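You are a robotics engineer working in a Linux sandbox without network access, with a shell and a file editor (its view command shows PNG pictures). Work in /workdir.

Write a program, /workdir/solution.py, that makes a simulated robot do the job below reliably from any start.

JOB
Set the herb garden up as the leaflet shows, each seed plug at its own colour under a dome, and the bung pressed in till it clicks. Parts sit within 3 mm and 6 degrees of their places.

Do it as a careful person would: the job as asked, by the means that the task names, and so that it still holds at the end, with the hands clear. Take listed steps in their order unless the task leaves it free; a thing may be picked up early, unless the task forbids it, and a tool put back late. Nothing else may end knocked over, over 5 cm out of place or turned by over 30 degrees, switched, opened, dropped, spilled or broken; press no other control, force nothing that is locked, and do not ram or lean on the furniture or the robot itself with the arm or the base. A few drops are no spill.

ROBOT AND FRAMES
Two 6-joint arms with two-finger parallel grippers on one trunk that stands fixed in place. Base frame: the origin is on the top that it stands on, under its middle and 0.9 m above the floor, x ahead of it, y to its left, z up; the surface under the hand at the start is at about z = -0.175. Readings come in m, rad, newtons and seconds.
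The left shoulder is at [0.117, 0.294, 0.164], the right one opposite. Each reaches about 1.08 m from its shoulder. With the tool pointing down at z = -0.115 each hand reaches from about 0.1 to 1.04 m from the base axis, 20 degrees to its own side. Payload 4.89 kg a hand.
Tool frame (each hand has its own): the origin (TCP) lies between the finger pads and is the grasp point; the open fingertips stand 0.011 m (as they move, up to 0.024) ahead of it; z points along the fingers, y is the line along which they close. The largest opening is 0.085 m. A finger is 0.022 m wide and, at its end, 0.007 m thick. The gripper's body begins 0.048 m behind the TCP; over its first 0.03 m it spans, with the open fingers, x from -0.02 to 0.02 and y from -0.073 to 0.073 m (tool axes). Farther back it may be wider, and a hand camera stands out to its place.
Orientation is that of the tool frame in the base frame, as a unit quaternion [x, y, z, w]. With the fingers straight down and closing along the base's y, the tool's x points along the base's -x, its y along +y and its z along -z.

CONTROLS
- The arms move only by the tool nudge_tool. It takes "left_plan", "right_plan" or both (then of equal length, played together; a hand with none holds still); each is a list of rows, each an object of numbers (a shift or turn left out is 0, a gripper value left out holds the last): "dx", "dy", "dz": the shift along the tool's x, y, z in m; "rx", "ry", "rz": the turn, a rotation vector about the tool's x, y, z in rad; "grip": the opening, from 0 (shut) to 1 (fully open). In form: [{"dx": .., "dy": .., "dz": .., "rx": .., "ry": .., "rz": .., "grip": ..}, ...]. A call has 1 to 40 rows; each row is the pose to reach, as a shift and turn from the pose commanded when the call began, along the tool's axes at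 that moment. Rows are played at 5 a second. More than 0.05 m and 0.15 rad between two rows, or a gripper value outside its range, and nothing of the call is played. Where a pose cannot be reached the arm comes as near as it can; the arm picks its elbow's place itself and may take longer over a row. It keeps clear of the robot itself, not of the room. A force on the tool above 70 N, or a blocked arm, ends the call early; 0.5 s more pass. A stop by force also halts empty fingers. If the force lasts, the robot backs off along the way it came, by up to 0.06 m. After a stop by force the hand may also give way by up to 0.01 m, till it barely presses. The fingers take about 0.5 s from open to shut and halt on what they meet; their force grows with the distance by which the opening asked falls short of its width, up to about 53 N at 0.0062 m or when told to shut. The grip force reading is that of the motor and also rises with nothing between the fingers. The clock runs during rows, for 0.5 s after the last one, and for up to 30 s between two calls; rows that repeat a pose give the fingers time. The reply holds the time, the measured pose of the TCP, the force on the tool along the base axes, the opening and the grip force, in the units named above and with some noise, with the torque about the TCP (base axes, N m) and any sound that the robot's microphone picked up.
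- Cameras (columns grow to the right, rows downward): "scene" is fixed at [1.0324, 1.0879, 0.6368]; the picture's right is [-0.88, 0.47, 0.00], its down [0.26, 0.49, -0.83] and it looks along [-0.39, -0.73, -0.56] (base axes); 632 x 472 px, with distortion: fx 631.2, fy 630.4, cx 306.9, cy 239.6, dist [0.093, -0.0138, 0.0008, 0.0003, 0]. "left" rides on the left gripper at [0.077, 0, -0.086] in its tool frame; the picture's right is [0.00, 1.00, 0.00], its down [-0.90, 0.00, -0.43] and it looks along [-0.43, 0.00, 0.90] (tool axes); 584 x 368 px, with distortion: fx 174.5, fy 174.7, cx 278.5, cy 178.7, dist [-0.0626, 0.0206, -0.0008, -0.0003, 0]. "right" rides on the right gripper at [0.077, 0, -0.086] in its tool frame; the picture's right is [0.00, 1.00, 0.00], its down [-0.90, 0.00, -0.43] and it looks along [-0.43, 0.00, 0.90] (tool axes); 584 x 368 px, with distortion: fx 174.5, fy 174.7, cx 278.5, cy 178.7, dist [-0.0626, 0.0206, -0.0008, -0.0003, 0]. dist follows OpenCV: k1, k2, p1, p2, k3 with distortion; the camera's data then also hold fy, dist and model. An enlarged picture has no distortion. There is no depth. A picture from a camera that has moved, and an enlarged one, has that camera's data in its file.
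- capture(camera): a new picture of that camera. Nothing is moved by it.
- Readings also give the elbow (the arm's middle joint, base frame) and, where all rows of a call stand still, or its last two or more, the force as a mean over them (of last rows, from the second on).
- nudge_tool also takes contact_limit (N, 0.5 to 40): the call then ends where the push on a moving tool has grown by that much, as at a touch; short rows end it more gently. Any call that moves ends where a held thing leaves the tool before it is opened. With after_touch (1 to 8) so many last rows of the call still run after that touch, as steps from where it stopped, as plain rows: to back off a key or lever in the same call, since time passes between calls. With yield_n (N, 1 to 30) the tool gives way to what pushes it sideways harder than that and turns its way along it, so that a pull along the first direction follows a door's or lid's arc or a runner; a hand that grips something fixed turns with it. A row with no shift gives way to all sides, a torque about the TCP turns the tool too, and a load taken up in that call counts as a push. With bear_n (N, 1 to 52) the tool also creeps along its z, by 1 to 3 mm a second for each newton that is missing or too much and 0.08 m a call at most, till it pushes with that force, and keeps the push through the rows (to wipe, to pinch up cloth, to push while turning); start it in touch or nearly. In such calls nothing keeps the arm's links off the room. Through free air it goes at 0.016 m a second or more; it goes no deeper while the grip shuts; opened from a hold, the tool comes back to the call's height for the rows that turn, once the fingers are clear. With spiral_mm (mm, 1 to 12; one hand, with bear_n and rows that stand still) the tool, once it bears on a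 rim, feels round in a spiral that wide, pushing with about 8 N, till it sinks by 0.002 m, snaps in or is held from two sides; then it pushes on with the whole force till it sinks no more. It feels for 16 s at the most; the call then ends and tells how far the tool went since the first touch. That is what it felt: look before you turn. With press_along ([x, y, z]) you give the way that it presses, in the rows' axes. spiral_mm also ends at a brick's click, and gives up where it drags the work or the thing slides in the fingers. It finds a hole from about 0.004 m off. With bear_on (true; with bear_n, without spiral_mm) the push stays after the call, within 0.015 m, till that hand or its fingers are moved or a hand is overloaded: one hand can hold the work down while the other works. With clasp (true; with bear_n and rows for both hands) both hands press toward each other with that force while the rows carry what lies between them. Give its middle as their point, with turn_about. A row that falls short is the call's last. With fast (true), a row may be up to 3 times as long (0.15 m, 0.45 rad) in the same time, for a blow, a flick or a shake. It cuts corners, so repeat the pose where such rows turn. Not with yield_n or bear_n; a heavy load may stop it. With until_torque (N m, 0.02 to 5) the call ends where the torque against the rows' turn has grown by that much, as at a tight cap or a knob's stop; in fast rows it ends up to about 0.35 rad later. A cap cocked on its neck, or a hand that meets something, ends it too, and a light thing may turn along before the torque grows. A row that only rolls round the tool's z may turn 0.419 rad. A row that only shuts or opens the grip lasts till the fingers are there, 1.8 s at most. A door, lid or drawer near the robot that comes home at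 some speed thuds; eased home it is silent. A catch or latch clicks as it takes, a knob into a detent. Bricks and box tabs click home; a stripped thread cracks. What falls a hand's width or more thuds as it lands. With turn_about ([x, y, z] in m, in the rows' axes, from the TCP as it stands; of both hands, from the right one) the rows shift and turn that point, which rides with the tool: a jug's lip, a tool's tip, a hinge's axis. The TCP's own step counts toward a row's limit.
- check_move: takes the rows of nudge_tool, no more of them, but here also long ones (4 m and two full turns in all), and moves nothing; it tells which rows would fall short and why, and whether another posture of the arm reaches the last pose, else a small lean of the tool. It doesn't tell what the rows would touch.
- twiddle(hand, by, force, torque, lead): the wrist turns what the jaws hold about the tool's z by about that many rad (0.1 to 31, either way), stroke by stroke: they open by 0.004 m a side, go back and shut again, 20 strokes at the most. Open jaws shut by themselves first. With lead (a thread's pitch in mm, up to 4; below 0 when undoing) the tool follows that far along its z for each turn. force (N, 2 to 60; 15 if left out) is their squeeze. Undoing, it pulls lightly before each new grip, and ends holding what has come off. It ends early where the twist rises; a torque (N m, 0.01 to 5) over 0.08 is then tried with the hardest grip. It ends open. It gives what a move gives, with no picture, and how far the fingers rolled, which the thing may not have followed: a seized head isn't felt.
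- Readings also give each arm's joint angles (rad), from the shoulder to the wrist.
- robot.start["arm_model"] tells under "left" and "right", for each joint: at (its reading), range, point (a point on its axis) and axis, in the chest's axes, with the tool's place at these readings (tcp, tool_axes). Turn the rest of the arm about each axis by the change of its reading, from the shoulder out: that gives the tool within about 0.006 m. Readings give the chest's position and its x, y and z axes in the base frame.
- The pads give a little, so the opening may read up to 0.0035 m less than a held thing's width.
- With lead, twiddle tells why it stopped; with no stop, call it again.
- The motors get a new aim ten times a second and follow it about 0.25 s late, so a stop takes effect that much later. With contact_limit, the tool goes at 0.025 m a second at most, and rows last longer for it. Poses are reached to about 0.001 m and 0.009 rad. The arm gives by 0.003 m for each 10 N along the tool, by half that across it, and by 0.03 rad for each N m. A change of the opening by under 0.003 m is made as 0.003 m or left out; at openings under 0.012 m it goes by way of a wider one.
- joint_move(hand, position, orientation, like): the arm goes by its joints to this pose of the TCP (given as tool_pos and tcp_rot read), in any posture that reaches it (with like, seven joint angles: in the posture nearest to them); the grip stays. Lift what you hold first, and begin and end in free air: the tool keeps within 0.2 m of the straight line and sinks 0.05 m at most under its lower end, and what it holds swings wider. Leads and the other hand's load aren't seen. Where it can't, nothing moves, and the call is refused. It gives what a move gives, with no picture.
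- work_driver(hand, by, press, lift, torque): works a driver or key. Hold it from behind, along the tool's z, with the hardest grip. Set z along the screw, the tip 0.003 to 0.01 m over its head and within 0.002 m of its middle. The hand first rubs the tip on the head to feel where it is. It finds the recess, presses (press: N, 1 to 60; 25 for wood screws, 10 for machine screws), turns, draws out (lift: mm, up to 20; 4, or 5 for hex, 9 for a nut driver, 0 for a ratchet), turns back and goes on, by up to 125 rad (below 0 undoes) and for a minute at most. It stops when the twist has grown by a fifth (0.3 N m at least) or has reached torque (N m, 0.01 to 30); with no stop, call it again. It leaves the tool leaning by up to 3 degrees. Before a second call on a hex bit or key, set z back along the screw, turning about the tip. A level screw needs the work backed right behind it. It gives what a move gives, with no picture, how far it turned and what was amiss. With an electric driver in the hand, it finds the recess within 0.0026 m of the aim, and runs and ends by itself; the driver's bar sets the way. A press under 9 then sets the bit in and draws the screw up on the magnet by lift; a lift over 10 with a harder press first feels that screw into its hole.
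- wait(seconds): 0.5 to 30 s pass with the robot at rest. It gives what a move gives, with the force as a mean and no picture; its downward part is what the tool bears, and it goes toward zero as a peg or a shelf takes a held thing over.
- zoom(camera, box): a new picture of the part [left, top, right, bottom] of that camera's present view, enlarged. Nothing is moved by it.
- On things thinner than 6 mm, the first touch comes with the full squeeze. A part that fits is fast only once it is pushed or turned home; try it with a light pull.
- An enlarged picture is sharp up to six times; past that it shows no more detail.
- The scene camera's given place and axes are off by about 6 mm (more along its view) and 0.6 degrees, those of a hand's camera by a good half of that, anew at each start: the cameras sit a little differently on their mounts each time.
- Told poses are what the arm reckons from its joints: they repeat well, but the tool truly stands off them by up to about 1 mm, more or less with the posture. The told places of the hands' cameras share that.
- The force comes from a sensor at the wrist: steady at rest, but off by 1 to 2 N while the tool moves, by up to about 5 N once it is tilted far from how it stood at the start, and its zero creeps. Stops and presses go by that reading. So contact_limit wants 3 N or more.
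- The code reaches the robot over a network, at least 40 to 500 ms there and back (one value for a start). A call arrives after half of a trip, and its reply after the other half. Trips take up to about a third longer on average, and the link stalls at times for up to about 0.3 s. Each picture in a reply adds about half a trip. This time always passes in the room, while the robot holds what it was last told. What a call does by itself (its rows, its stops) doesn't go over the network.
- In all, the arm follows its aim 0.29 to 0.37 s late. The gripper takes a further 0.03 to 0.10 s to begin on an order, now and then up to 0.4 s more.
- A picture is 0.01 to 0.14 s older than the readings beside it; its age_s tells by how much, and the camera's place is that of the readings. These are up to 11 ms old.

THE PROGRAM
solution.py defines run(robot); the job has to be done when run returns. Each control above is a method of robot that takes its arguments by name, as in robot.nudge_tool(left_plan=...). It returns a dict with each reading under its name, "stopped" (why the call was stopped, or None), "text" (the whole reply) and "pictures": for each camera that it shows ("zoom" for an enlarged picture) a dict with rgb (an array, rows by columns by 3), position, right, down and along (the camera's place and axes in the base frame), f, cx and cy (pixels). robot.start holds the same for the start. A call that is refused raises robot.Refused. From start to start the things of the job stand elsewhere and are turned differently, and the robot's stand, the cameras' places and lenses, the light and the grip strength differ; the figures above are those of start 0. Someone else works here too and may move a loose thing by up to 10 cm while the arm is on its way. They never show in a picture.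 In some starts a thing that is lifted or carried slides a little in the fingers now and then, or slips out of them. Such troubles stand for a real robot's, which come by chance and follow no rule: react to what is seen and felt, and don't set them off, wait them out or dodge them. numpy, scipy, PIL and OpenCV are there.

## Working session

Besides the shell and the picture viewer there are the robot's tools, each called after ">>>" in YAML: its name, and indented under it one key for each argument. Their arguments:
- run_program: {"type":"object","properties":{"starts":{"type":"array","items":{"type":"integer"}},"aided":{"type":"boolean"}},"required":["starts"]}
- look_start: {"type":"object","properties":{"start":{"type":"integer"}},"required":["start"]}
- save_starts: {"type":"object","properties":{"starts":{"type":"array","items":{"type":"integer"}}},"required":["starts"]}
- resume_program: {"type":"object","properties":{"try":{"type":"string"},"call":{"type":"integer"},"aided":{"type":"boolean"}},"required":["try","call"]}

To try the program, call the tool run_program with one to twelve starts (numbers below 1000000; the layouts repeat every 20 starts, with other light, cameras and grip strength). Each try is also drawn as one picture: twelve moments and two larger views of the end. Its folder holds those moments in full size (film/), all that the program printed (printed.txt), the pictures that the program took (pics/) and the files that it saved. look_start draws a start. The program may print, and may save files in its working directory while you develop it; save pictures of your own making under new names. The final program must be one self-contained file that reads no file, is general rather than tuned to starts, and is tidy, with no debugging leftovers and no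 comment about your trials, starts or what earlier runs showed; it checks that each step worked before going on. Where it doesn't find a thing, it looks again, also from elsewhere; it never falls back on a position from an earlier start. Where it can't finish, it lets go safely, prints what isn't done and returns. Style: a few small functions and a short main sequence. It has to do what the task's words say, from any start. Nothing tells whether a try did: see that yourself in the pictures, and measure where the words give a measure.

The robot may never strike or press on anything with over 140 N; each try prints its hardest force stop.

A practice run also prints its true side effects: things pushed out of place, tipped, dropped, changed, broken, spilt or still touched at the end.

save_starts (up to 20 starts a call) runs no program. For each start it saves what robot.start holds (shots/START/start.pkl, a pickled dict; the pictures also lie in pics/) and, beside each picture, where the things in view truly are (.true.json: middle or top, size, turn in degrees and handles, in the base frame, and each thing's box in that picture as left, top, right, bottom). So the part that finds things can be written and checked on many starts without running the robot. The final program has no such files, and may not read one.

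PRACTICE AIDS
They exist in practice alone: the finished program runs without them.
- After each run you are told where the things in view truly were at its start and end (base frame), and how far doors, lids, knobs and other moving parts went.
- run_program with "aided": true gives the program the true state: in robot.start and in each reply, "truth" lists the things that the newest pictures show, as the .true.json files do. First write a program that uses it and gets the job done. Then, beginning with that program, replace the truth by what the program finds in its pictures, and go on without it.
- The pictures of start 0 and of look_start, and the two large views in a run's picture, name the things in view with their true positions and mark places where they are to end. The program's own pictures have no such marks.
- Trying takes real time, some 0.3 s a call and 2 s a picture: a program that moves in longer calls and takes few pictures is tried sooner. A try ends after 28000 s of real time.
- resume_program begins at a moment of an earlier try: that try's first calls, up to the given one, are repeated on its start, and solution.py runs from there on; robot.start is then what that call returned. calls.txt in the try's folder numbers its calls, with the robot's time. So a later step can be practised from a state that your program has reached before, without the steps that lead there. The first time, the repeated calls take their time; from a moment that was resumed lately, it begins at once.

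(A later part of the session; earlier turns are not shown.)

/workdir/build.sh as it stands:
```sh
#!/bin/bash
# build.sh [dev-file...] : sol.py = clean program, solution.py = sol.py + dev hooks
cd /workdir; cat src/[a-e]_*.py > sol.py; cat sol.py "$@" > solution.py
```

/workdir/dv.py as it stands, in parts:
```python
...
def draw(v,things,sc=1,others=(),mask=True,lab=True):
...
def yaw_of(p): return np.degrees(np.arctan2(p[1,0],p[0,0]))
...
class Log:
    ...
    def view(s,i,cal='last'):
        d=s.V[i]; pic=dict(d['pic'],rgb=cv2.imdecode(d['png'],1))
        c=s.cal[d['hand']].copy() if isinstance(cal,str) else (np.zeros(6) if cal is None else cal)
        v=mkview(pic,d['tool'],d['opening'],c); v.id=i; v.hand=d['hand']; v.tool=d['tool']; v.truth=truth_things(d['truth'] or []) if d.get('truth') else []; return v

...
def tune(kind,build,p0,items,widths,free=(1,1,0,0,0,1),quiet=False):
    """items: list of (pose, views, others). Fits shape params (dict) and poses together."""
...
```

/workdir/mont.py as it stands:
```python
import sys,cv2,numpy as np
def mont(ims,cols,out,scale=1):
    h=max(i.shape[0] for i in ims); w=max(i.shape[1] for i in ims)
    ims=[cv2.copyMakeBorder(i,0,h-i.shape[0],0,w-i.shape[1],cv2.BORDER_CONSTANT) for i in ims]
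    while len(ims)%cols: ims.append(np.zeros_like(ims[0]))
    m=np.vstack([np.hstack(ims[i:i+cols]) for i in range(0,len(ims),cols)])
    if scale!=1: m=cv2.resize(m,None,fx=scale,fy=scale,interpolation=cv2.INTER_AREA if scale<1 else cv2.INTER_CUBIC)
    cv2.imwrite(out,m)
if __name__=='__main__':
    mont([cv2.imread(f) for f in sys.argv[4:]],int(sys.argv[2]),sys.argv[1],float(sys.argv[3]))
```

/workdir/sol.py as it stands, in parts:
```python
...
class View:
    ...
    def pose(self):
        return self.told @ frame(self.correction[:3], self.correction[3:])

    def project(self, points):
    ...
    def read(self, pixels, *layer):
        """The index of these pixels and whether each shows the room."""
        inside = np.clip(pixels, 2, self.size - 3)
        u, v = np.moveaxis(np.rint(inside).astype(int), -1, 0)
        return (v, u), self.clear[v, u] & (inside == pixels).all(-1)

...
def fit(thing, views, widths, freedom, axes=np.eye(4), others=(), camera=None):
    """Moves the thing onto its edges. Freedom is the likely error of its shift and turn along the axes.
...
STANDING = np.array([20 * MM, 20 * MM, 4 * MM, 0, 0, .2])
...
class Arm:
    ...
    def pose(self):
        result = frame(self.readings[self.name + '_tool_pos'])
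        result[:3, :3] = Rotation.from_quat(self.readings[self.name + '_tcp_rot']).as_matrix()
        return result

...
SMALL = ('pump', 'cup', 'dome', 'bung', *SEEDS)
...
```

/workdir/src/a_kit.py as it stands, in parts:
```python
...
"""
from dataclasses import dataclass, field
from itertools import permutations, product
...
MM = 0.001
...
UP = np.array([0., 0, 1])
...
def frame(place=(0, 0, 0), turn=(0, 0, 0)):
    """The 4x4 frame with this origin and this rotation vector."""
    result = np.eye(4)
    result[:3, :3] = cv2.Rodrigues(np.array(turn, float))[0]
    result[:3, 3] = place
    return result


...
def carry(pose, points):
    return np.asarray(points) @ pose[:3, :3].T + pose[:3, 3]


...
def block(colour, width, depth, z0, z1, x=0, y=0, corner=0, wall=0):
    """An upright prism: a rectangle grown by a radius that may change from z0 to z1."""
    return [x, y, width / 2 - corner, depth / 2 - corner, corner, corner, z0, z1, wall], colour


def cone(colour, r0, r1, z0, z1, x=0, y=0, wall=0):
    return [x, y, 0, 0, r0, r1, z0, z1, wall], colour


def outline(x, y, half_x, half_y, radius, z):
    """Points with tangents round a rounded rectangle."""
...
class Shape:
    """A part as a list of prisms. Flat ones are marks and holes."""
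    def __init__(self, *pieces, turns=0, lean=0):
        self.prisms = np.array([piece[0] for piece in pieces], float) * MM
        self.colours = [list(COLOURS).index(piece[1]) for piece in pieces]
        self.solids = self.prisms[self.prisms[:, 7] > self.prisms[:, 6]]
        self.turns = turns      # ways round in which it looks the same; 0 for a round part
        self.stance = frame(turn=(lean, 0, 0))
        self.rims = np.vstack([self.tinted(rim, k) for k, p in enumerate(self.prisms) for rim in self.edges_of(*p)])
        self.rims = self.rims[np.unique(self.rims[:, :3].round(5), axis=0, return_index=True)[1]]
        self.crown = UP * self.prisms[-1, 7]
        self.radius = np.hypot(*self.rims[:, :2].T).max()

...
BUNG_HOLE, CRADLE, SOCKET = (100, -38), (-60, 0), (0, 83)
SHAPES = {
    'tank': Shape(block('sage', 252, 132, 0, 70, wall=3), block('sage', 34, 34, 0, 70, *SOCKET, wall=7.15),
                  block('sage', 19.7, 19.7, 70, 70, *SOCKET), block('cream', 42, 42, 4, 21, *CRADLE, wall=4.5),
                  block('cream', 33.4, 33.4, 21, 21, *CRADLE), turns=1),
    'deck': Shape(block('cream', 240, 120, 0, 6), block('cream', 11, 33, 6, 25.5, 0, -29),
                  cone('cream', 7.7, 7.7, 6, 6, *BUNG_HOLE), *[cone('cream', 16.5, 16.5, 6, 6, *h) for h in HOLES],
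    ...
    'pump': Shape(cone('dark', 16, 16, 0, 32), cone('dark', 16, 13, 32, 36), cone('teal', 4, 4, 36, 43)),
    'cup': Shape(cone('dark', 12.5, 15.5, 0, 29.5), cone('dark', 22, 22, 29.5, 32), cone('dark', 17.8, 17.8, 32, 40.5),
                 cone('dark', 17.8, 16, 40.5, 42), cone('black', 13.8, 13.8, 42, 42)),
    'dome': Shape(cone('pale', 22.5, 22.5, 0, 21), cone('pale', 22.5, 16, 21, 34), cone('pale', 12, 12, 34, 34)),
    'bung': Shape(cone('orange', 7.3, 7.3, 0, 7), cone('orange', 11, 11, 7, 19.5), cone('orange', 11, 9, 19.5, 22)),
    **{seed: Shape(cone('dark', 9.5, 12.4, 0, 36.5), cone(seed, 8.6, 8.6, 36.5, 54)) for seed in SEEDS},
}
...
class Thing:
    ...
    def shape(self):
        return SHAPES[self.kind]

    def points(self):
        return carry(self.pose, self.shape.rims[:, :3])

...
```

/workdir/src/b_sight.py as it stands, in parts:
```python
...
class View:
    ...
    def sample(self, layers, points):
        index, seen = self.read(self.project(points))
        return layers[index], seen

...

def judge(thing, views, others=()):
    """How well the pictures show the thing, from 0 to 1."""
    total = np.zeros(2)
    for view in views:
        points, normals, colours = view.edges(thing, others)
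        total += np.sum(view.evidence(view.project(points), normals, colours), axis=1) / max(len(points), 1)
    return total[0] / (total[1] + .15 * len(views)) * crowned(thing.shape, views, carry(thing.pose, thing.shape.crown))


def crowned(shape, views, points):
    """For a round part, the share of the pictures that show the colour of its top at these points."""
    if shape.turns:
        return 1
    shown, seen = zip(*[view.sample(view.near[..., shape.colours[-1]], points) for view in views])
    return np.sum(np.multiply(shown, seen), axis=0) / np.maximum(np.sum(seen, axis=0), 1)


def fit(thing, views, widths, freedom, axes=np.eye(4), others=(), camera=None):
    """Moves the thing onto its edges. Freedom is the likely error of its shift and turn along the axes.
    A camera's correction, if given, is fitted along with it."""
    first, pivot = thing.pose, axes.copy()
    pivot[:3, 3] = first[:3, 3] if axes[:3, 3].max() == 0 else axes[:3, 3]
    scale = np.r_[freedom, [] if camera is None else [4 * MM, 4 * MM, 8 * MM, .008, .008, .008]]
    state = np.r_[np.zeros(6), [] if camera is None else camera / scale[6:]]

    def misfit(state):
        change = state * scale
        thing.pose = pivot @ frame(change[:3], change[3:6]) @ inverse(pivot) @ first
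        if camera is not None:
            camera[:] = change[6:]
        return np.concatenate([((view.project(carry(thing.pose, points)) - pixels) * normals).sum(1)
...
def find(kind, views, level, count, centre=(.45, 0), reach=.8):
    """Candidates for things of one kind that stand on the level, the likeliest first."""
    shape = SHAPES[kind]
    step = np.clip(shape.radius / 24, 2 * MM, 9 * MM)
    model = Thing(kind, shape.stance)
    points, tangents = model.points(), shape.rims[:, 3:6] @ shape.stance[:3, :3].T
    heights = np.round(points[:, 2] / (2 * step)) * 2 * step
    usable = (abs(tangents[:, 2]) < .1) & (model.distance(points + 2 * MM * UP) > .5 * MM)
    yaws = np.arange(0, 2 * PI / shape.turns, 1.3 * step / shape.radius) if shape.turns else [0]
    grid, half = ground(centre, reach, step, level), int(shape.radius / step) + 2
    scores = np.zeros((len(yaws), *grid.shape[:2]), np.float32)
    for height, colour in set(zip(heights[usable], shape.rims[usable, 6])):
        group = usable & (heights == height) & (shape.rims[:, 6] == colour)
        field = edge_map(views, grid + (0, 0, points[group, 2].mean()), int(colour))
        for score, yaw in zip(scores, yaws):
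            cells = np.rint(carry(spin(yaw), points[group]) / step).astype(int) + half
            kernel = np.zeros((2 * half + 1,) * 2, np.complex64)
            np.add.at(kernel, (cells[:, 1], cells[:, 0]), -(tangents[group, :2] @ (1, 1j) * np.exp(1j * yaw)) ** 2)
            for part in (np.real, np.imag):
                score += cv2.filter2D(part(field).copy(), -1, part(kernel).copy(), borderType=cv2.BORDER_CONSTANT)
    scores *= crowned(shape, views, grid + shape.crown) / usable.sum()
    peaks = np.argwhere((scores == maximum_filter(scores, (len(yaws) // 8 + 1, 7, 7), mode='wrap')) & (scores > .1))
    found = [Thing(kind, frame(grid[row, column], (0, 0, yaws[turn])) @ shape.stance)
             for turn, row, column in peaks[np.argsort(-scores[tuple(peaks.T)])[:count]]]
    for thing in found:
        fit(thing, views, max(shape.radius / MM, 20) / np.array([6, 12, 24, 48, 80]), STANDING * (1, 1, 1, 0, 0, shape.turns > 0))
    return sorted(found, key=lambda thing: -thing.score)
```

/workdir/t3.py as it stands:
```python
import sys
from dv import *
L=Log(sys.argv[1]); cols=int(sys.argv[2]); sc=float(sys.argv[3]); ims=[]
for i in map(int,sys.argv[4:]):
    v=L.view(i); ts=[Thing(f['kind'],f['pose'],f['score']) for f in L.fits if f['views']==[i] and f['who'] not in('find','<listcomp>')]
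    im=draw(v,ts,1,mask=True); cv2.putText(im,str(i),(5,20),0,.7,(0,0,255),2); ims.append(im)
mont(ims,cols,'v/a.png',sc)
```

View /workdir/v/a.png

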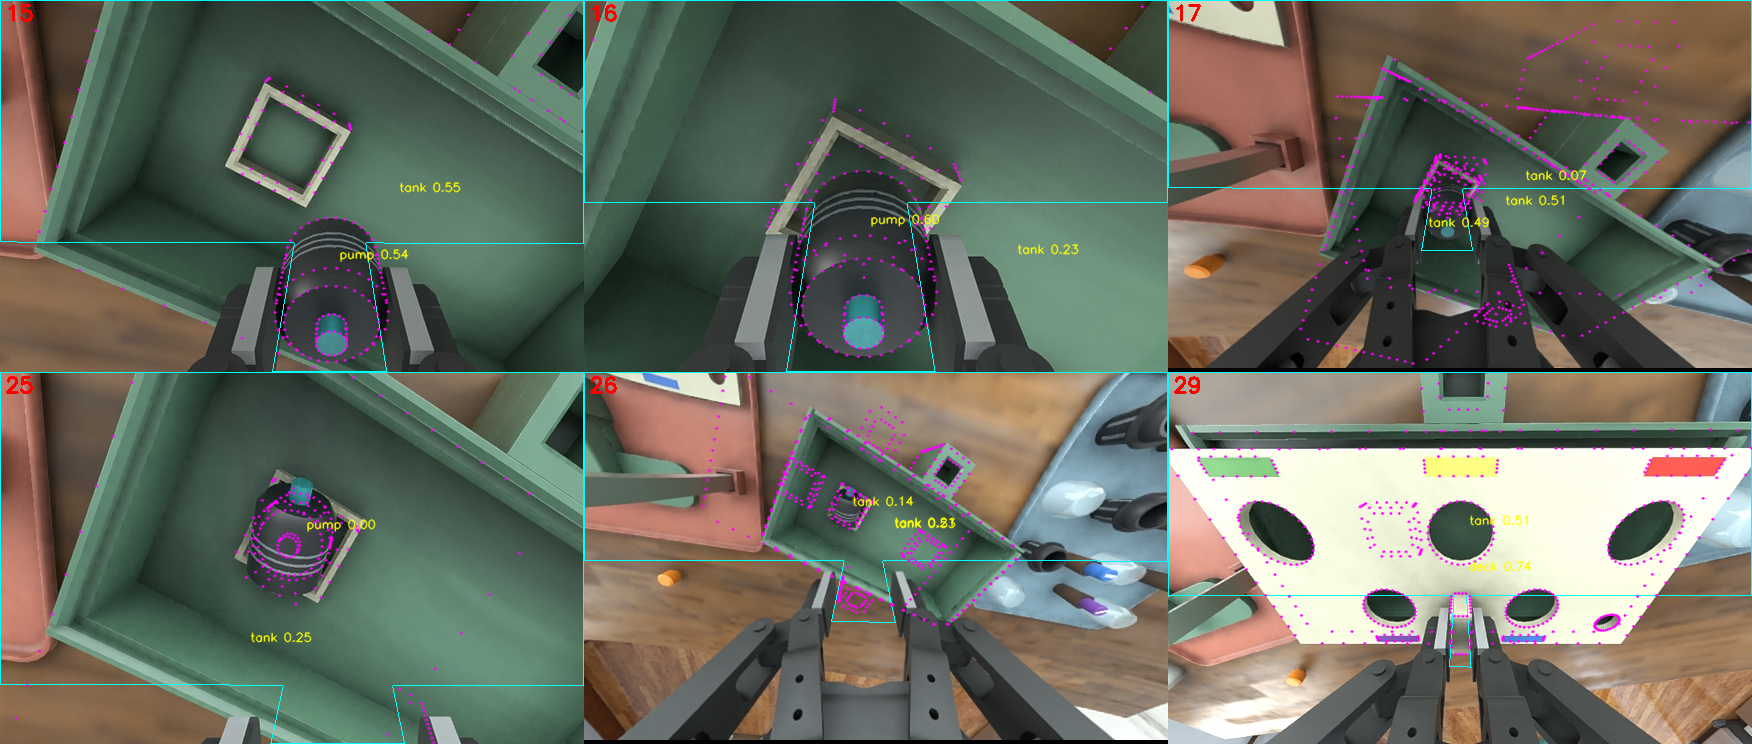

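```bash
cd /workdir; python3 t3.py 008_start1 3 1 31 48 49 50 55 56
```

```text
(no output)
```

View /workdir/v/a.png

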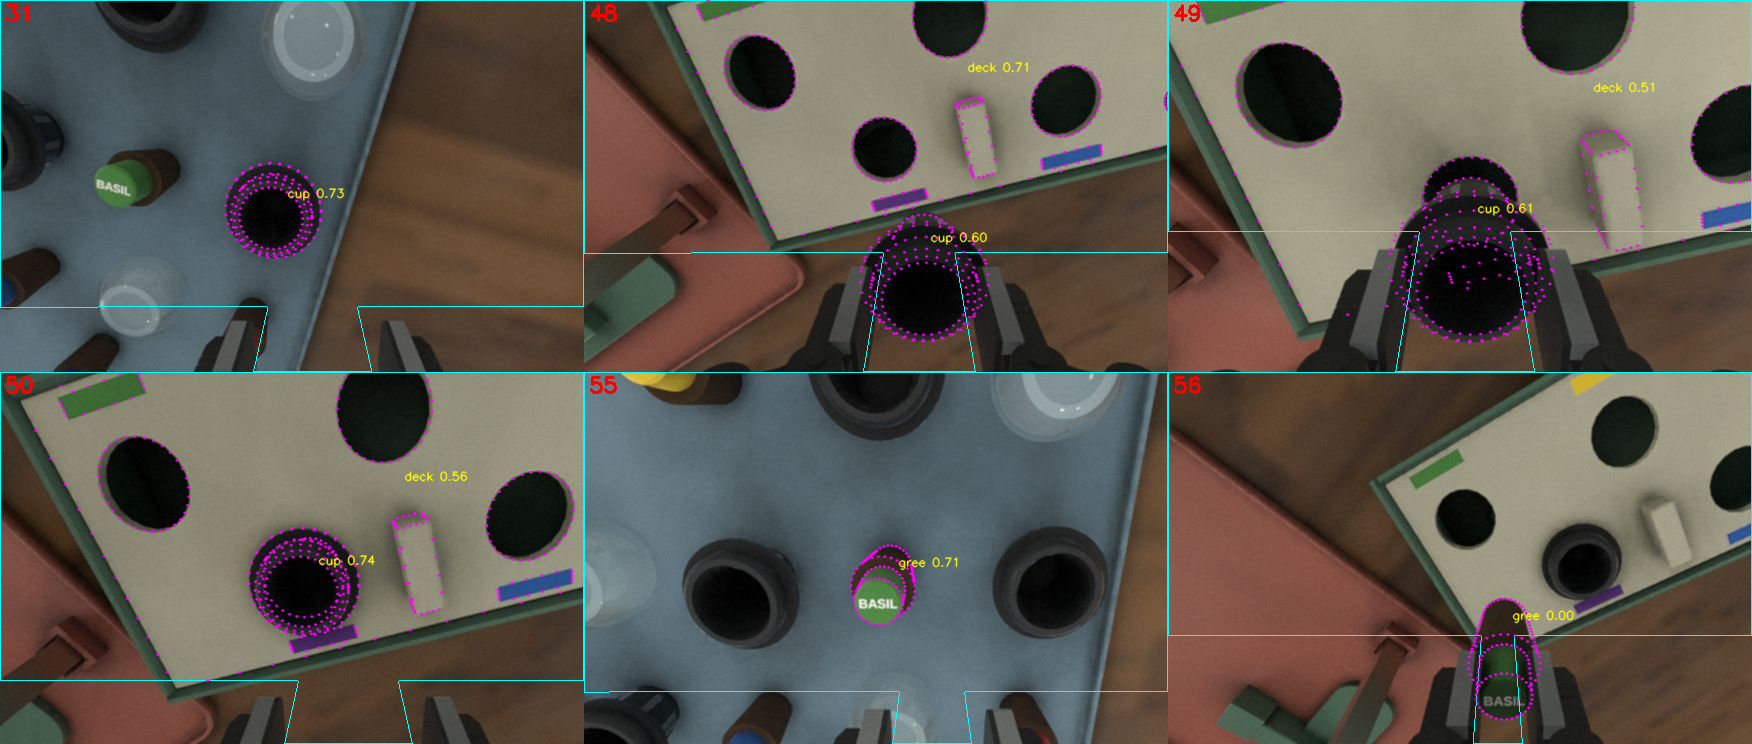

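```bash
cd /workdir; cat > t4.py <<'E'
from dv import *
L=Log('008_start1')
print(len(L.V), L.V[31]['truth'][3])
for i in (14,31,36,44,47,51,55,58,60,62,64,66,70):
    if i<len(L.V):
        v=L.view(i); print(i,v.hand,[(f['who'],f['kind']) for f in L.fits if f['views']==[i] and f['who']!='find'],[(t.kind,(t.pose[:3,3]*1000).round(0).tolist()) for t in v.truth if (abs(v.project(t.pose[:3,3])-v.size/2)<v.size/2-30).all()])
ims=[]
for i,k,box in ((55,'cup',(80,150,230,290)),(55,'cup',(390,140,540,280)),(31,'green',(60,120,210,260)),(31,'dome',(230,0,380,140)),(31,'dome',(80,220,230,360)),(50,'cup',(230,140,380,280))):
    v=L.view(i); im=(np.sqrt(v.rgb[box[1]:box[3],box[0]:box[2],::-1]/255.)*255*1.3).clip(0,255).astype(np.uint8); ims.append(cv2.resize(im,None,fx=3.6,fy=3.6,interpolation=cv2.INTER_CUBIC))
mont(ims,3,'v/a.png',1)
E
python3 t4.py
```

```text
152 {'name': 'black net cup', 'centre': [0.404, 0.159, -0.15], 'size': [0.045, 0.043, 0.042], 'yaw': 90.0, 'tilt': 0, 'foot_top_z': [-0.171, -0.129]}
14 right [('inspect', 'pump')] [('pump', [615.0, -258.0, -171.0])]
31 left [('inspect', 'cup')] [('green', [478.0, 287.0, -171.0]), ('dome', [404.0, 351.0, -171.0]), ('cup', [478.0, 223.0, -171.0]), ('dome', [552.0, 287.0, -171.0]), ('cup', [478.0, 351.0, -171.0]), ('blue', [552.0, 223.0, -171.0])]
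36 left [('inspect', 'cup')] [('cup', [404.0, 159.0, -171.0]), ('green', [478.0, 287.0, -171.0]), ('dome', [478.0, 159.0, -171.0]), ('cup', [478.0, 223.0, -171.0]), ('yellow', [404.0, 223.0, -171.0]), ('dome', [552.0, 287.0, -171.0]), ('cup', [478.0, 352.0, -171.0]), ('blue', [552.0, 223.0, -171.0]), ('cup', [552.0, 159.0, -171.0])]
44 left [('inspect', 'cup')] [('purple', [604.0, 260.0, -171.0]), ('dome', [478.0, 159.0, -171.0]), ('dome', [552.0, 287.0, -171.0]), ('blue', [552.0, 223.0, -171.0]), ('dome', [626.0, 159.0, -171.0]), ('cup', [552.0, 159.0, -171.0])]
47 left [('inspect', 'cup')] [('cup', [404.0, 159.0, -171.0]), ('green', [478.0, 287.0, -171.0]), ('cup', [404.0, 287.0, -171.0]), ('dome', [478.0, 159.0, -171.0]), ('cup', [482.0, 230.0, -171.0]), ('yellow', [404.0, 223.0, -171.0])]
51 left [('inspect', 'cup')] [('green', [478.0, 287.0, -171.0]), ('dome', [404.0, 351.0, -171.0]), ('cup', [404.0, 287.0, -171.0]), ('dome', [478.0, 159.0, -171.0]), ('cup', [482.0, 230.0, -171.0]), ('yellow', [404.0, 223.0, -171.0]), ('cup', [478.0, 352.0, -171.0])]
55 left [('inspect', 'green')] [('green', [478.0, 287.0, -171.0]), ('cup', [482.0, 230.0, -171.0]), ('dome', [552.0, 287.0, -171.0]), ('cup', [478.0, 352.0, -171.0]), ('blue', [552.0, 223.0, -171.0]), ('cup', [552.0, 160.0, -171.0])]
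58 left [('inspect', 'yellow')] [('dome', [404.0, 351.0, -171.0]), ('cup', [404.0, 288.0, -171.0]), ('dome', [478.0, 159.0, -171.0]), ('cup', [482.0, 230.0, -171.0]), ('yellow', [404.0, 223.0, -171.0])]
60 left [('track', 'deck'), ('sits_right', 'yellow')] [('tank', [569.0, -54.0, -175.0]), ('pump', [545.0, -114.0, -166.0]), ('deck', [569.0, -53.0, -113.0]), ('cup', [583.0, -105.0, -137.0]), ('green', [552.0, -137.0, -107.0]), ('yellow', [577.0, -40.0, -107.0])]
62 left [] [('pump', [545.0, -114.0, -166.0])]
64 right [] []
66 left [] []
70 right [] []
```

View /workdir/v/a.png

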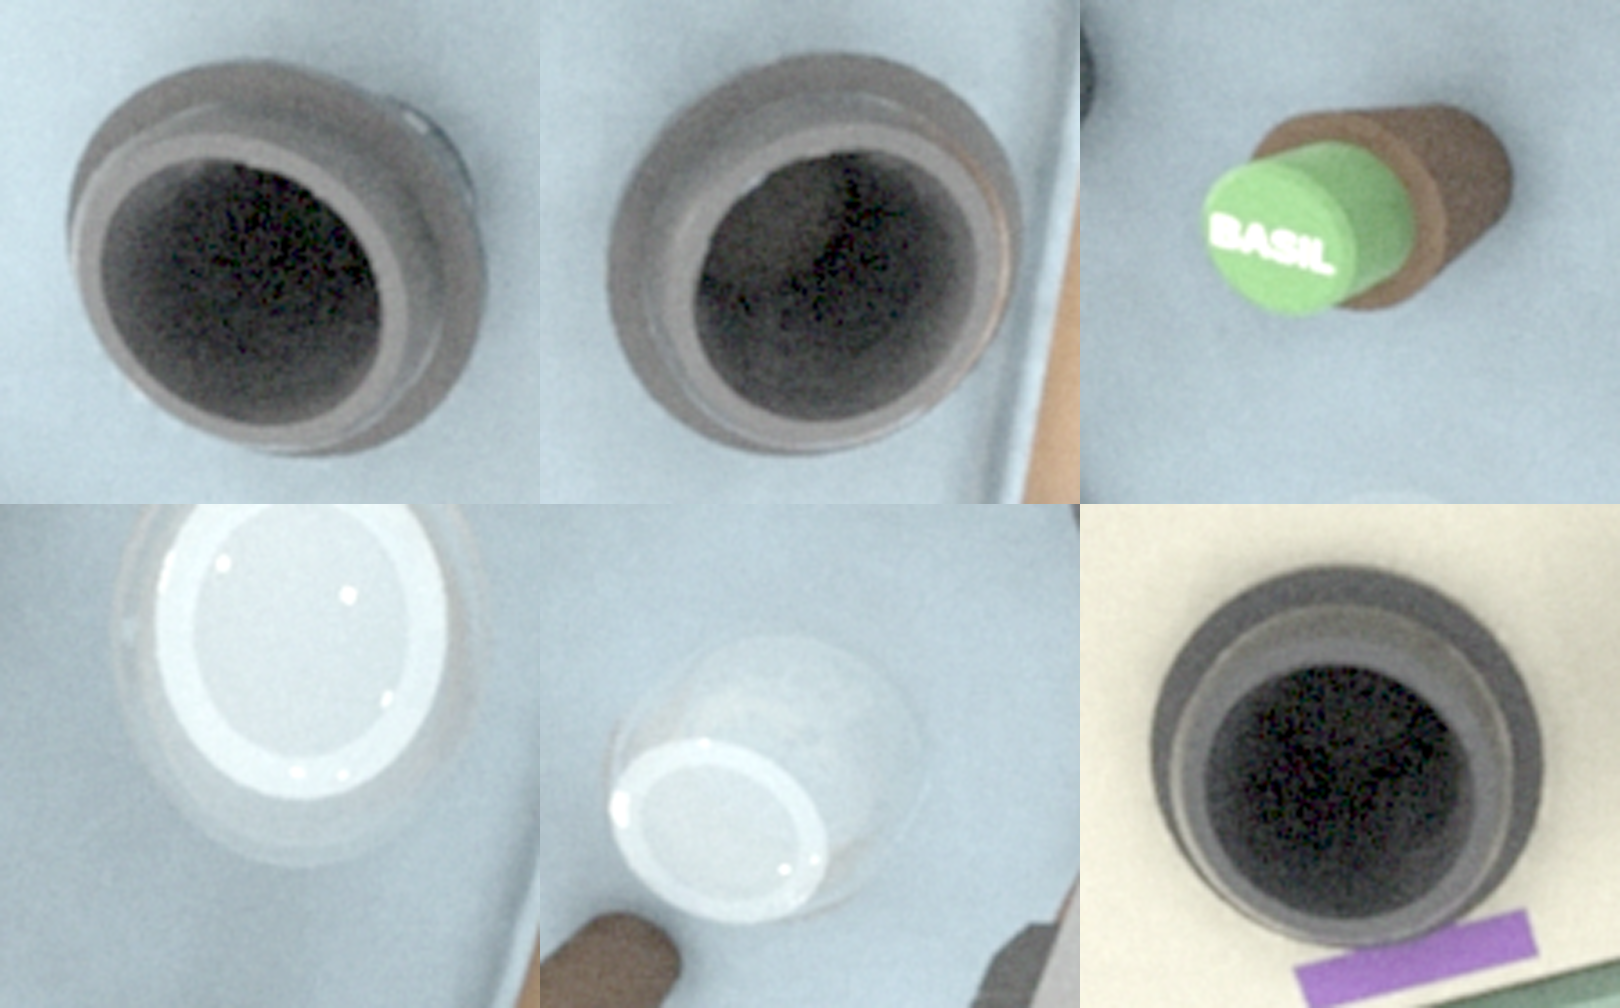

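```bash
cd /workdir; cat > t4.py <<'E'
from dv import *
L=Log('008_start1')
def items(kinds,idx):
    out=[]
    for i in idx:
        v=L.view(i)
        for t in v.truth:
            if t.kind in kinds and abs(t.pose[2,3]+.171)<.001 and (abs(v.project(t.points())-v.size/2)<v.size/2-3).all() and v.read(v.project(t.points()))[1].mean()>.95:
                out.append((frame(t.pose[:3,3]),[v]))
    return out
idx=[31,32,36,37,41,44,47,51,52,55,58]
def rep(its,R):
    d=np.array([(r.pose-i[0])[:2,3]*1000 for r,i in zip(R,its)]); print(len(its),'xy err mean',d.mean(0).round(2),'sd',d.std(0).round(2),'score',np.mean([r.score for r in R]).round(2))
    z=[]
    for r,i in zip(R,its):
        t=Thing(r.kind,r.pose@frame((0.002,-0.002,0.003))); fit(t,i[1],(8,4,2,1,.6),STANDING*(1,1,3,0,0,0)); z.append((t.pose[2,3]+.171)*1000)
    print('free z',np.round(z,1))
its=items(['cup'],idx)
R=tune('cup',lambda p:Shape(cone('dark',12.5,15.5,0,29.5),cone('dark',p.f,p.f,p.z0,p.z1),cone('dark',p.c,p.c,p.z1,p.z2),cone('dark',p.c,p.t,p.z2,42),cone('black',p.b,p.b,42,42)),dict(f=22,z0=29.5,z1=32,c=18.5,z2=38,t=16.6,b=14.2),its,(1.5,1,.6,.5,.4),free=(1,1,0,0,0,0)); rep(its,R)
ims=[]
def crop(r,v,n=3.4):
    u=v.project(r.points()).mean(0); im=draw(v,[r],n,mask=False,lab=False); im=cv2.copyMakeBorder(im,300,300,300,300,0); x,y=(u*n).astype(int)+300
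    return (np.sqrt(im[y-230:y+230,x-230:x+230]/255.)*300).clip(0,255).astype(np.uint8)
for k in (0,-1,-2): ims.append(crop(R[k],its[k][1][0]))
its=items(['green'],idx)
R=tune('green',lambda p:Shape(cone('dark',p.a,p.b,0,p.z),cone('green',p.c,p.c,p.z,p.h)),dict(a=9.5,b=12.4,z=36.5,c=8.6,h=54),its,(1.5,1,.6,.5,.4),free=(1,1,0,0,0,0)); rep(its,R)
ims.append(crop(R[0],its[0][1][0]))
its=items(['dome'],idx)
R=tune('dome',lambda p:Shape(cone('pale',p.a,p.b,0,p.z),cone('pale',p.b,p.c,p.z,34),cone('pale',p.d,p.d,p.h,p.h)),dict(a=22.5,b=22.5,z=21,c=16,d=12,h=34),its,(1.5,1,.6,.5,.4),free=(1,1,0,0,0,0)); rep(its,R)
for k in (0,1,-1,-2): ims.append(crop(R[k],its[k][1][0]))
mont(ims,4,'v/a.png',1)
print([ (t['name'],t['size'],t['foot_top_z']) for t in L.V[31]['truth'] if 'plug' in t['name'] or 'dome' in t['name']][:3])
E
python3 t4.py
```

```text
cup {'f': 22.34, 'z0': 32.92, 'z1': 33.11, 'c': 18.72, 'z2': 38.64, 't': 16.92, 'b': 14.49} med res 0.04
15 xy err mean [ 0.77 -0.12] sd [0.24 0.15] score 0.72
free z [ 0.   0.   0.5  0.   0.5  0.   0.4  0.1  0.2  0.   0.1  0.2  0.2  0.8
 -0.3]
green {'a': 9.84, 'b': 12.36, 'z': 34.5, 'c': 8.61, 'h': 51.59} med res 0.05
6 xy err mean [ 1.1  -0.23] sd [0.12 0.31] score 0.5
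free z [-0.5 -0.6  0.7  0.5  0.2  0. ]
dome {'a': 22.12, 'b': 22.26, 'z': 19.64, 'c': 15.78, 'd': 11.66, 'h': 33.76} med res 0.03
7 xy err mean [-0.29  0.43] sd [0.64 0.91] score 0.59
free z [-0.   0.1  0.1  0.4 -0.3 -0.3  0.3]
[('basil seed plug', [0.025, 0.025, 0.054], [-0.171, -0.117]), ('clear sprouting dome', [0.046, 0.043, 0.034], [-0.171, -0.137]), ('chive seed plug', [0.025, 0.025, 0.054], [-0.171, -0.117])]
```

View /workdir/v/a.png

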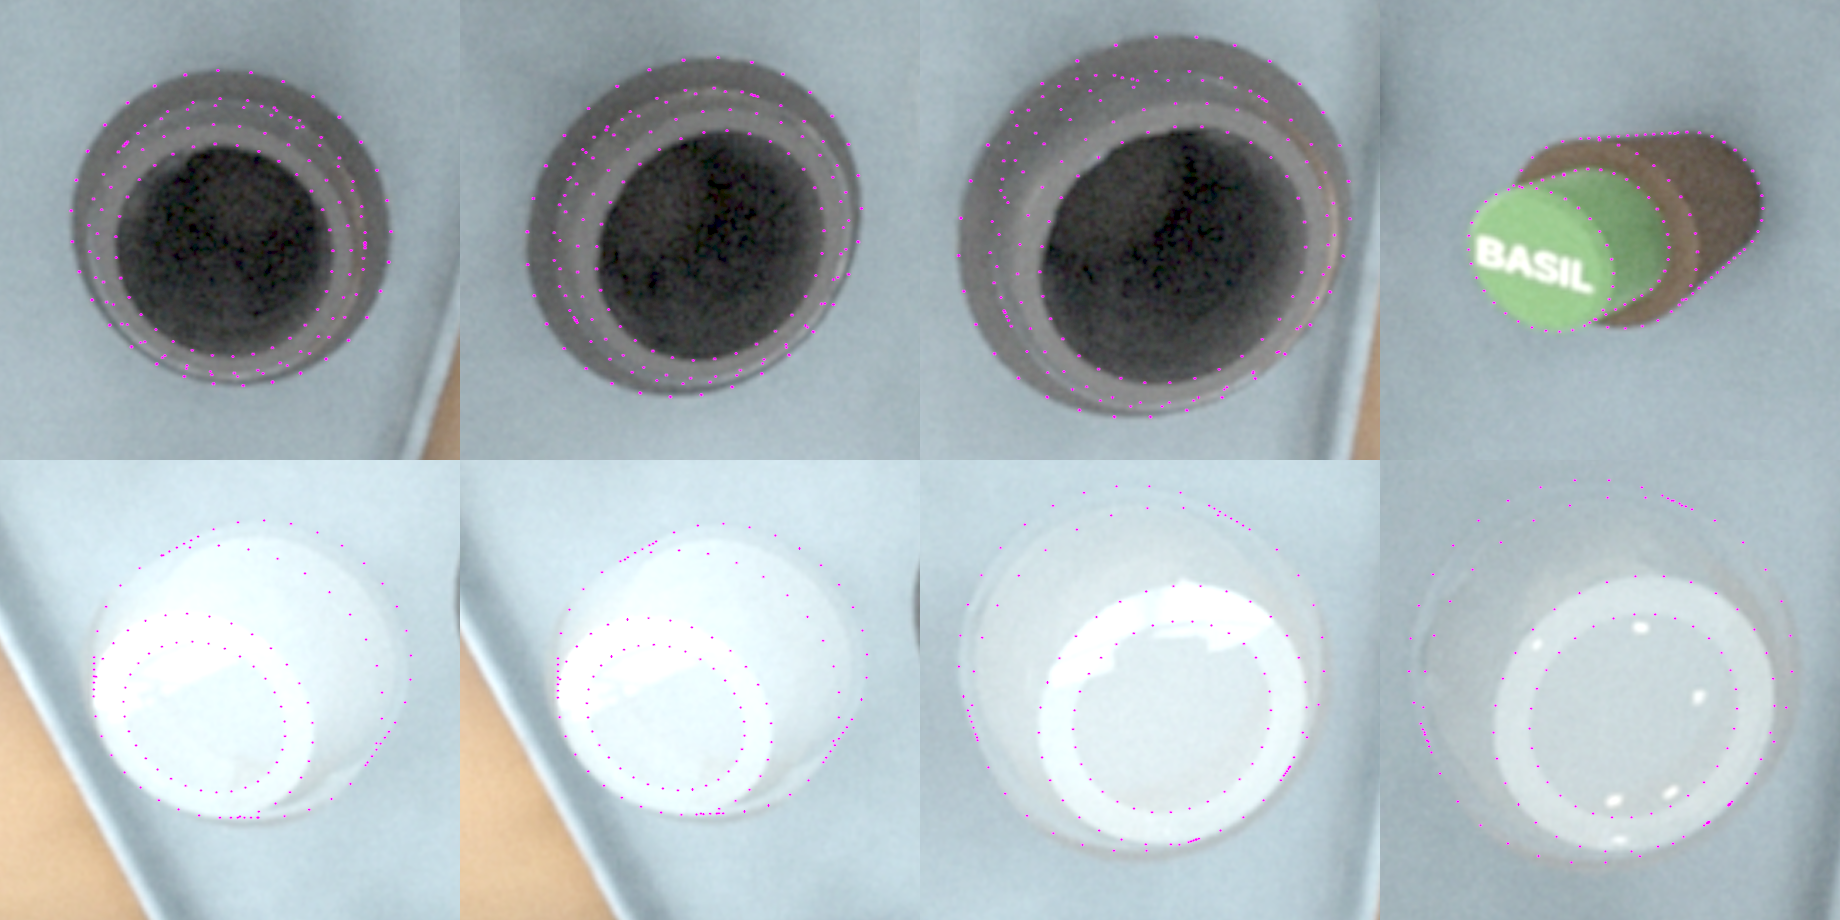

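```bash
cd /workdir; cat > t4.py <<'E'
from dv import *
L=Log('008_start1')
T=Thing('tank',frame((.570,-.0535,-.175),(0,0,np.radians(73))))
vs=[L.view(i) for i in (10,11,12,13,15,18,25)]
def build(p): return Shape(block('sage',252,132,0,70,wall=p.w),block('sage',252-2*p.w,132-2*p.w,70,70),block('sage',252-2*p.w-.02,132-2*p.w-.02,0,p.lz,wall=p.l),block('sage',252-2*p.w-2*p.l,132-2*p.w-2*p.l,p.lz,p.lz),
    block('sage',p.s,p.s,0,p.sz,0,p.sy,wall=7.15),block('sage',p.m,p.m,p.sz,p.sz,0,p.sy),block('cream',p.co,p.co,p.f,p.cz,p.cx,0,wall=4),block('cream',p.ci,p.ci,p.cz,p.cz,p.cx,0),turns=1)
R=tune('tank',build,dict(w=4,l=4,lz=62,s=34,sz=70,sy=83,m=19.7,co=42,ci=33.4,f=10,cz=21,cx=-60),[(T.pose,vs)],(1.5,1.2,1,.8,.6,.6),free=(1,1,1,0,0,1))
print(R[0].pose[:3,3],yaw_of(R[0].pose),R[0].score)
mont([ (np.sqrt(draw(v,R,1.55,lab=False)/255.)*270).clip(0,255).astype(np.uint8) for v in (vs[1],vs[2],vs[4],vs[6])],2,'v/a.png',1)
E
python3 t4.py
```

```text
tank {'w': 5.14, 'l': 3.79, 'lz': 62.65, 's': 33.8, 'sz': 70.38, 'sy': 83.02, 'm': 19.13, 'co': 42.3, 'ci': 33.2, 'f': 13.58, 'cz': 21.42, 'cx': -59.86} med res 0.02
[ 0.57001088 -0.05336834 -0.17483725] 72.93597088812953 0.6452427505302197
```

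View /workdir/v/a.png

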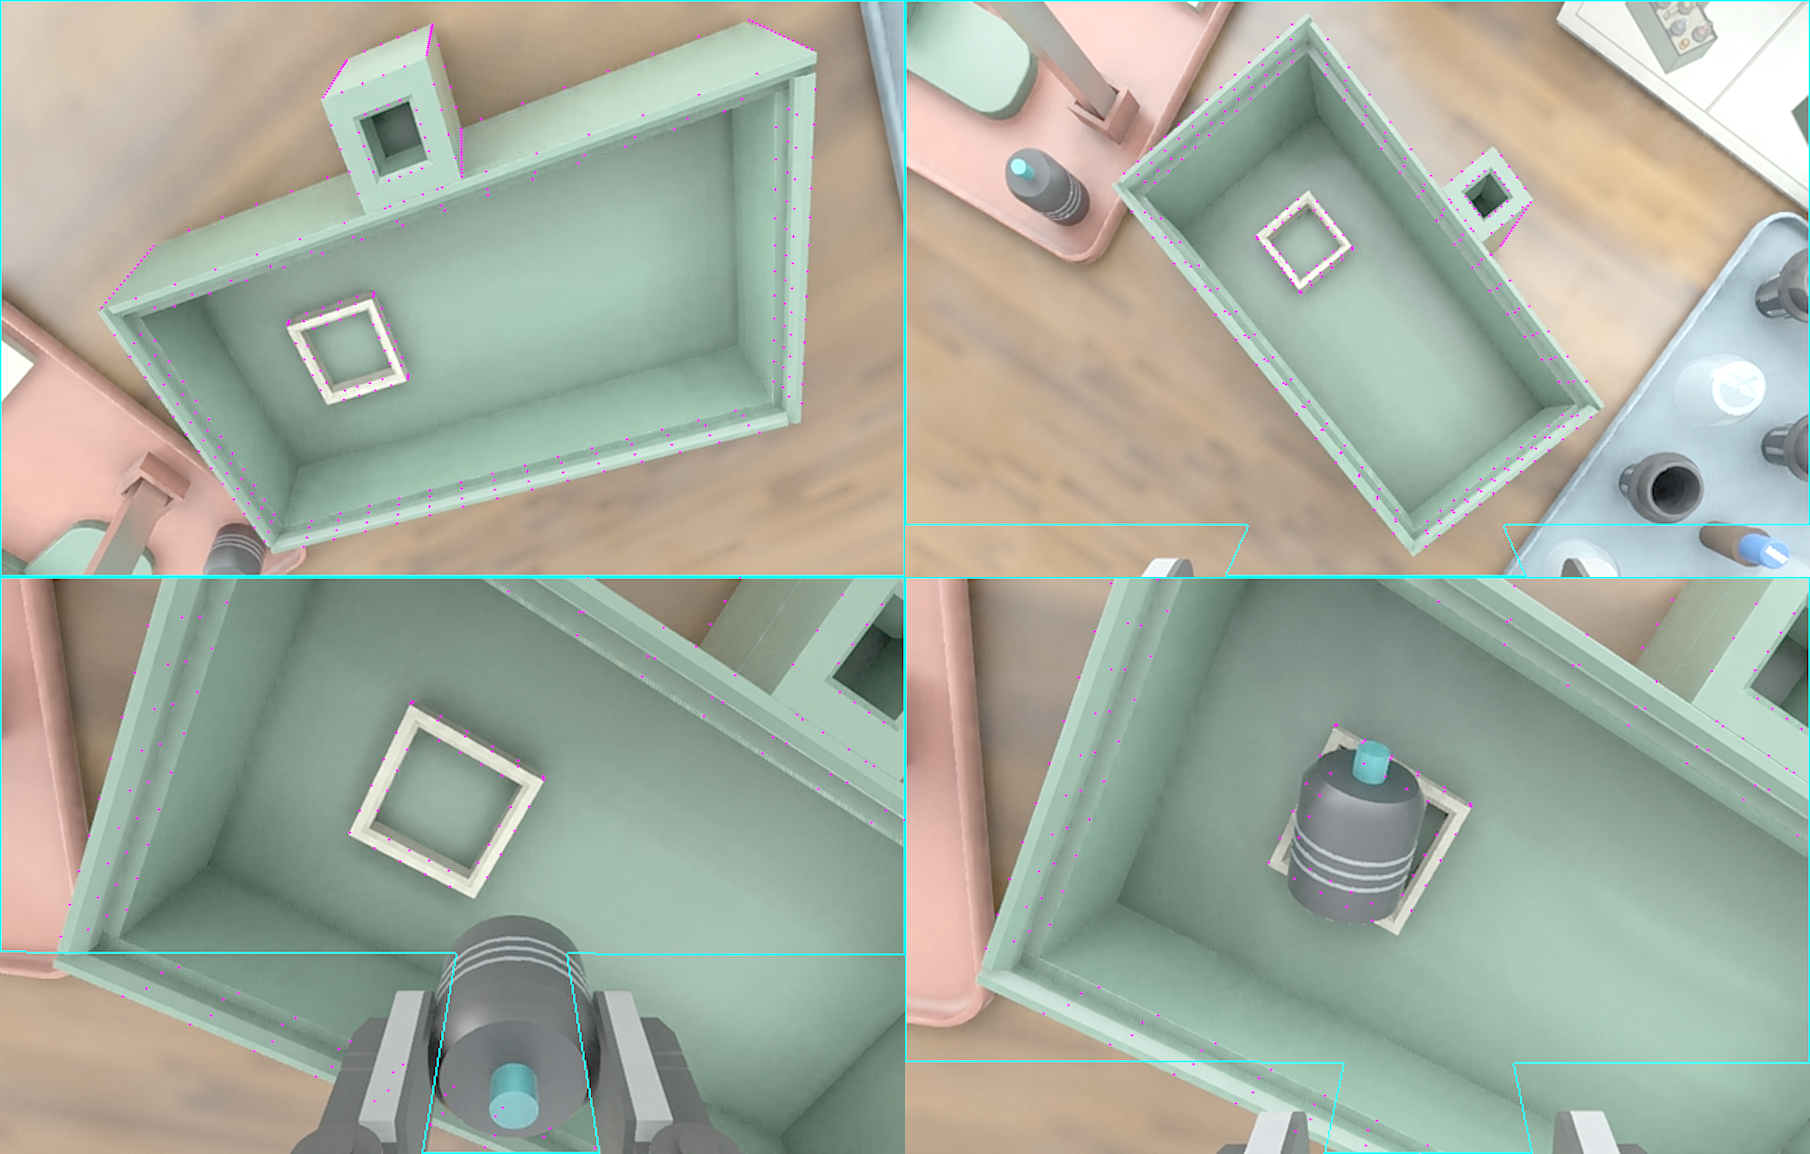

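```bash
cd /workdir; python3 - <<'E'
import re
def sub(f,a,b,n=1):
    s=open(f).read(); assert s.count(a)>=1,(f,a); open(f,'w').write(s.replace(a,b) if n==0 else s.replace(a,b,n))
k='src/a_kit.py'
sub(k,"from dataclasses import dataclass, field","from dataclasses import dataclass")
sub(k,"""    'tank': Shape(block('sage', 252, 132, 0, 70, wall=3), block('sage', 34, 34, 0, 70, *SOCKET, wall=7.15),
                  block('sage', 19.7, 19.7, 70, 70, *SOCKET), block('cream', 42, 42, 4, 21, *CRADLE, wall=4.5),
                  block('cream', 33.4, 33.4, 21, 21, *CRADLE), turns=1),""",
"""    'tank': Shape(block('sage', 252, 132, 0, 70, wall=4), block('sage', 241.8, 121.8, 70, 70),
                  block('sage', 34, 34, 0, 70, *SOCKET, wall=7.15), block('sage', 19.3, 19.3, 70, 70, *SOCKET),
                  block('cream', 42.2, 42.2, 13, 21.3, *CRADLE, wall=4), block('cream', 33.3, 33.3, 21.3, 21.3, *CRADLE),
                  turns=1),""")
sub(k,"""    'cup': Shape(cone('dark', 12.5, 15.5, 0, 29.5), cone('dark', 22, 22, 29.5, 32), cone('dark', 17.8, 17.8, 32, 40.5),
                 cone('dark', 17.8, 16, 40.5, 42), cone('black', 13.8, 13.8, 42, 42)),
    'dome': Shape(cone('pale', 22.5, 22.5, 0, 21), cone('pale', 22.5, 16, 21, 34), cone('pale', 12, 12, 34, 34)),""",
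"""    'cup': Shape(cone('dark', 12.5, 15.5, 0, 31), cone('dark', 22.3, 22.3, 32, 33), cone('dark', 18.7, 18.7, 33, 38.6),
                 cone('dark', 18.7, 16.9, 38.6, 42), cone('black', 14.5, 14.5, 42, 42)),
    'dome': Shape(cone('pale', 22.2, 22.2, 0, 20), cone('pale', 22.2, 15.8, 20, 34), cone('pale', 11.7, 11.7, 34, 34)),""")
sub(k,"cone('dark', 9.5, 12.4, 0, 36.5), cone(seed, 8.6, 8.6, 36.5, 54)","cone('dark', 9.8, 12.4, 0, 35.3), cone(seed, 8.6, 8.6, 35.3, 52.8)")
sub(k,"""        self.crown = UP * self.prisms[-1, 7]
""","""        self.crown = outline(0, 0, 0, 0, .7 * self.prisms[-1, 5], self.prisms[-1, 7])[::4, :3]
""")
s='src/b_sight.py'
sub(s,'''def judge(thing, views, others=()):
    """How well the pictures show the thing, from 0 to 1."""''','''def judge(thing, views, others=(), doubt=.15):
    """How well the pictures show the thing, from 0 to 1. The doubt counts against one that is mostly out of view."""''')
sub(s,"    return total[0] / (total[1] + .15 * len(views)) * crowned(thing.shape, views, carry(thing.pose, thing.shape.crown))","    return total[0] / (total[1] + doubt * len(views))")
sub(s,'''def crowned(shape, views, points):
    """For a round part, the share of the pictures that show the colour of its top at these points."""
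    if shape.turns:
        return 1
    shown, seen = zip(*[view.sample(view.near[..., shape.colours[-1]], points) for view in views])
    return np.sum(np.multiply(shown, seen), axis=0) / np.maximum(np.sum(seen, axis=0), 1)
''','''def crowned(shape, views, places):
    """For a round part that stands at these places, the share of the pictures that show the colour of its top."""
    if shape.turns:
        return 1
    shown, seen = np.swapaxes([view.sample(view.near[..., shape.colours[-1]], places[..., None, :] + shape.crown)
                               for view in views], 0, 1)
    return np.minimum(2 * (shown * seen).mean(-1), 1).sum(0) / np.maximum(seen.any(-1).sum(0), 1)
''')
sub(s,"    scores *= crowned(shape, views, grid + shape.crown) / usable.sum()","    scores *= crowned(shape, views, grid) / usable.sum()")
sub(s,"""        fit(thing, views, max(shape.radius / MM, 20) / np.array([6, 12, 24, 48, 80]), STANDING * (1, 1, 1, 0, 0, shape.turns > 0))
""","""        fit(thing, views, max(shape.radius / MM, 20) / np.array([6, 12, 24, 48, 80]), STANDING)
        thing.score *= crowned(shape, views, thing.pose[:3, 3])
""")
sub(s,"""    scale = np.r_[freedom, [] if""","""    scale = np.r_[freedom[:5], freedom[5] * bool(thing.shape.turns), [] if""")
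E
cat > t5.py <<'E'
from dv import *
import time
L=Log('008_start1'); print(SHAPES['green'].crown*1000)
for i in (31,55,58):
    v=L.view(i); t0=time.time()
    for k in SMALL: print(i,k,[((t.pose[:3,3]*1000).round().tolist(),round(t.score,2)) for t in find(k,[v],-.172,5,v.truth[0].pose[:3,3]*0+v.tool[:3,3],.14) if t.score>.15])
    print(time.time()-t0)
E
./build.sh; python3 t5.py
```

```text
Traceback (most recent call last):
  File "/workdir/t5.py", line 1, in <module>
    from dv import *
  File "/workdir/dv.py", line 2, in <module>
    from sol import *
  File "/workdir/sol.py", line 161, in <module>
    'tank': Shape(block('sage', 252, 132, 0, 70, wall=4), block('sage', 241.8, 121.8, 70, 70),
            ~~~~~^^^^^^^^^^^^^^^^^^^^^^^^^^^^^^^^^^^^^^^^^^^^^^^^^^^^^^^^^^^^^^^^^^^^^^^^^^^^^
  File "/workdir/sol.py", line 117, in __init__
    self.crown = outline(0, 0, 0, 0, .7 * self.prisms[-1, 5], self.prisms[-1, 7])[::4, :3]
                 ~~~~~~~~~~~~~~~~~~~~~~~~~~~~~~~~~~~~~~~~~~~~~~~~~~~~~~~~~~~~~~~~^^^^^^^^^
IndexError: too many indices for array: array is 1-dimensional, but 2 were indexed
```

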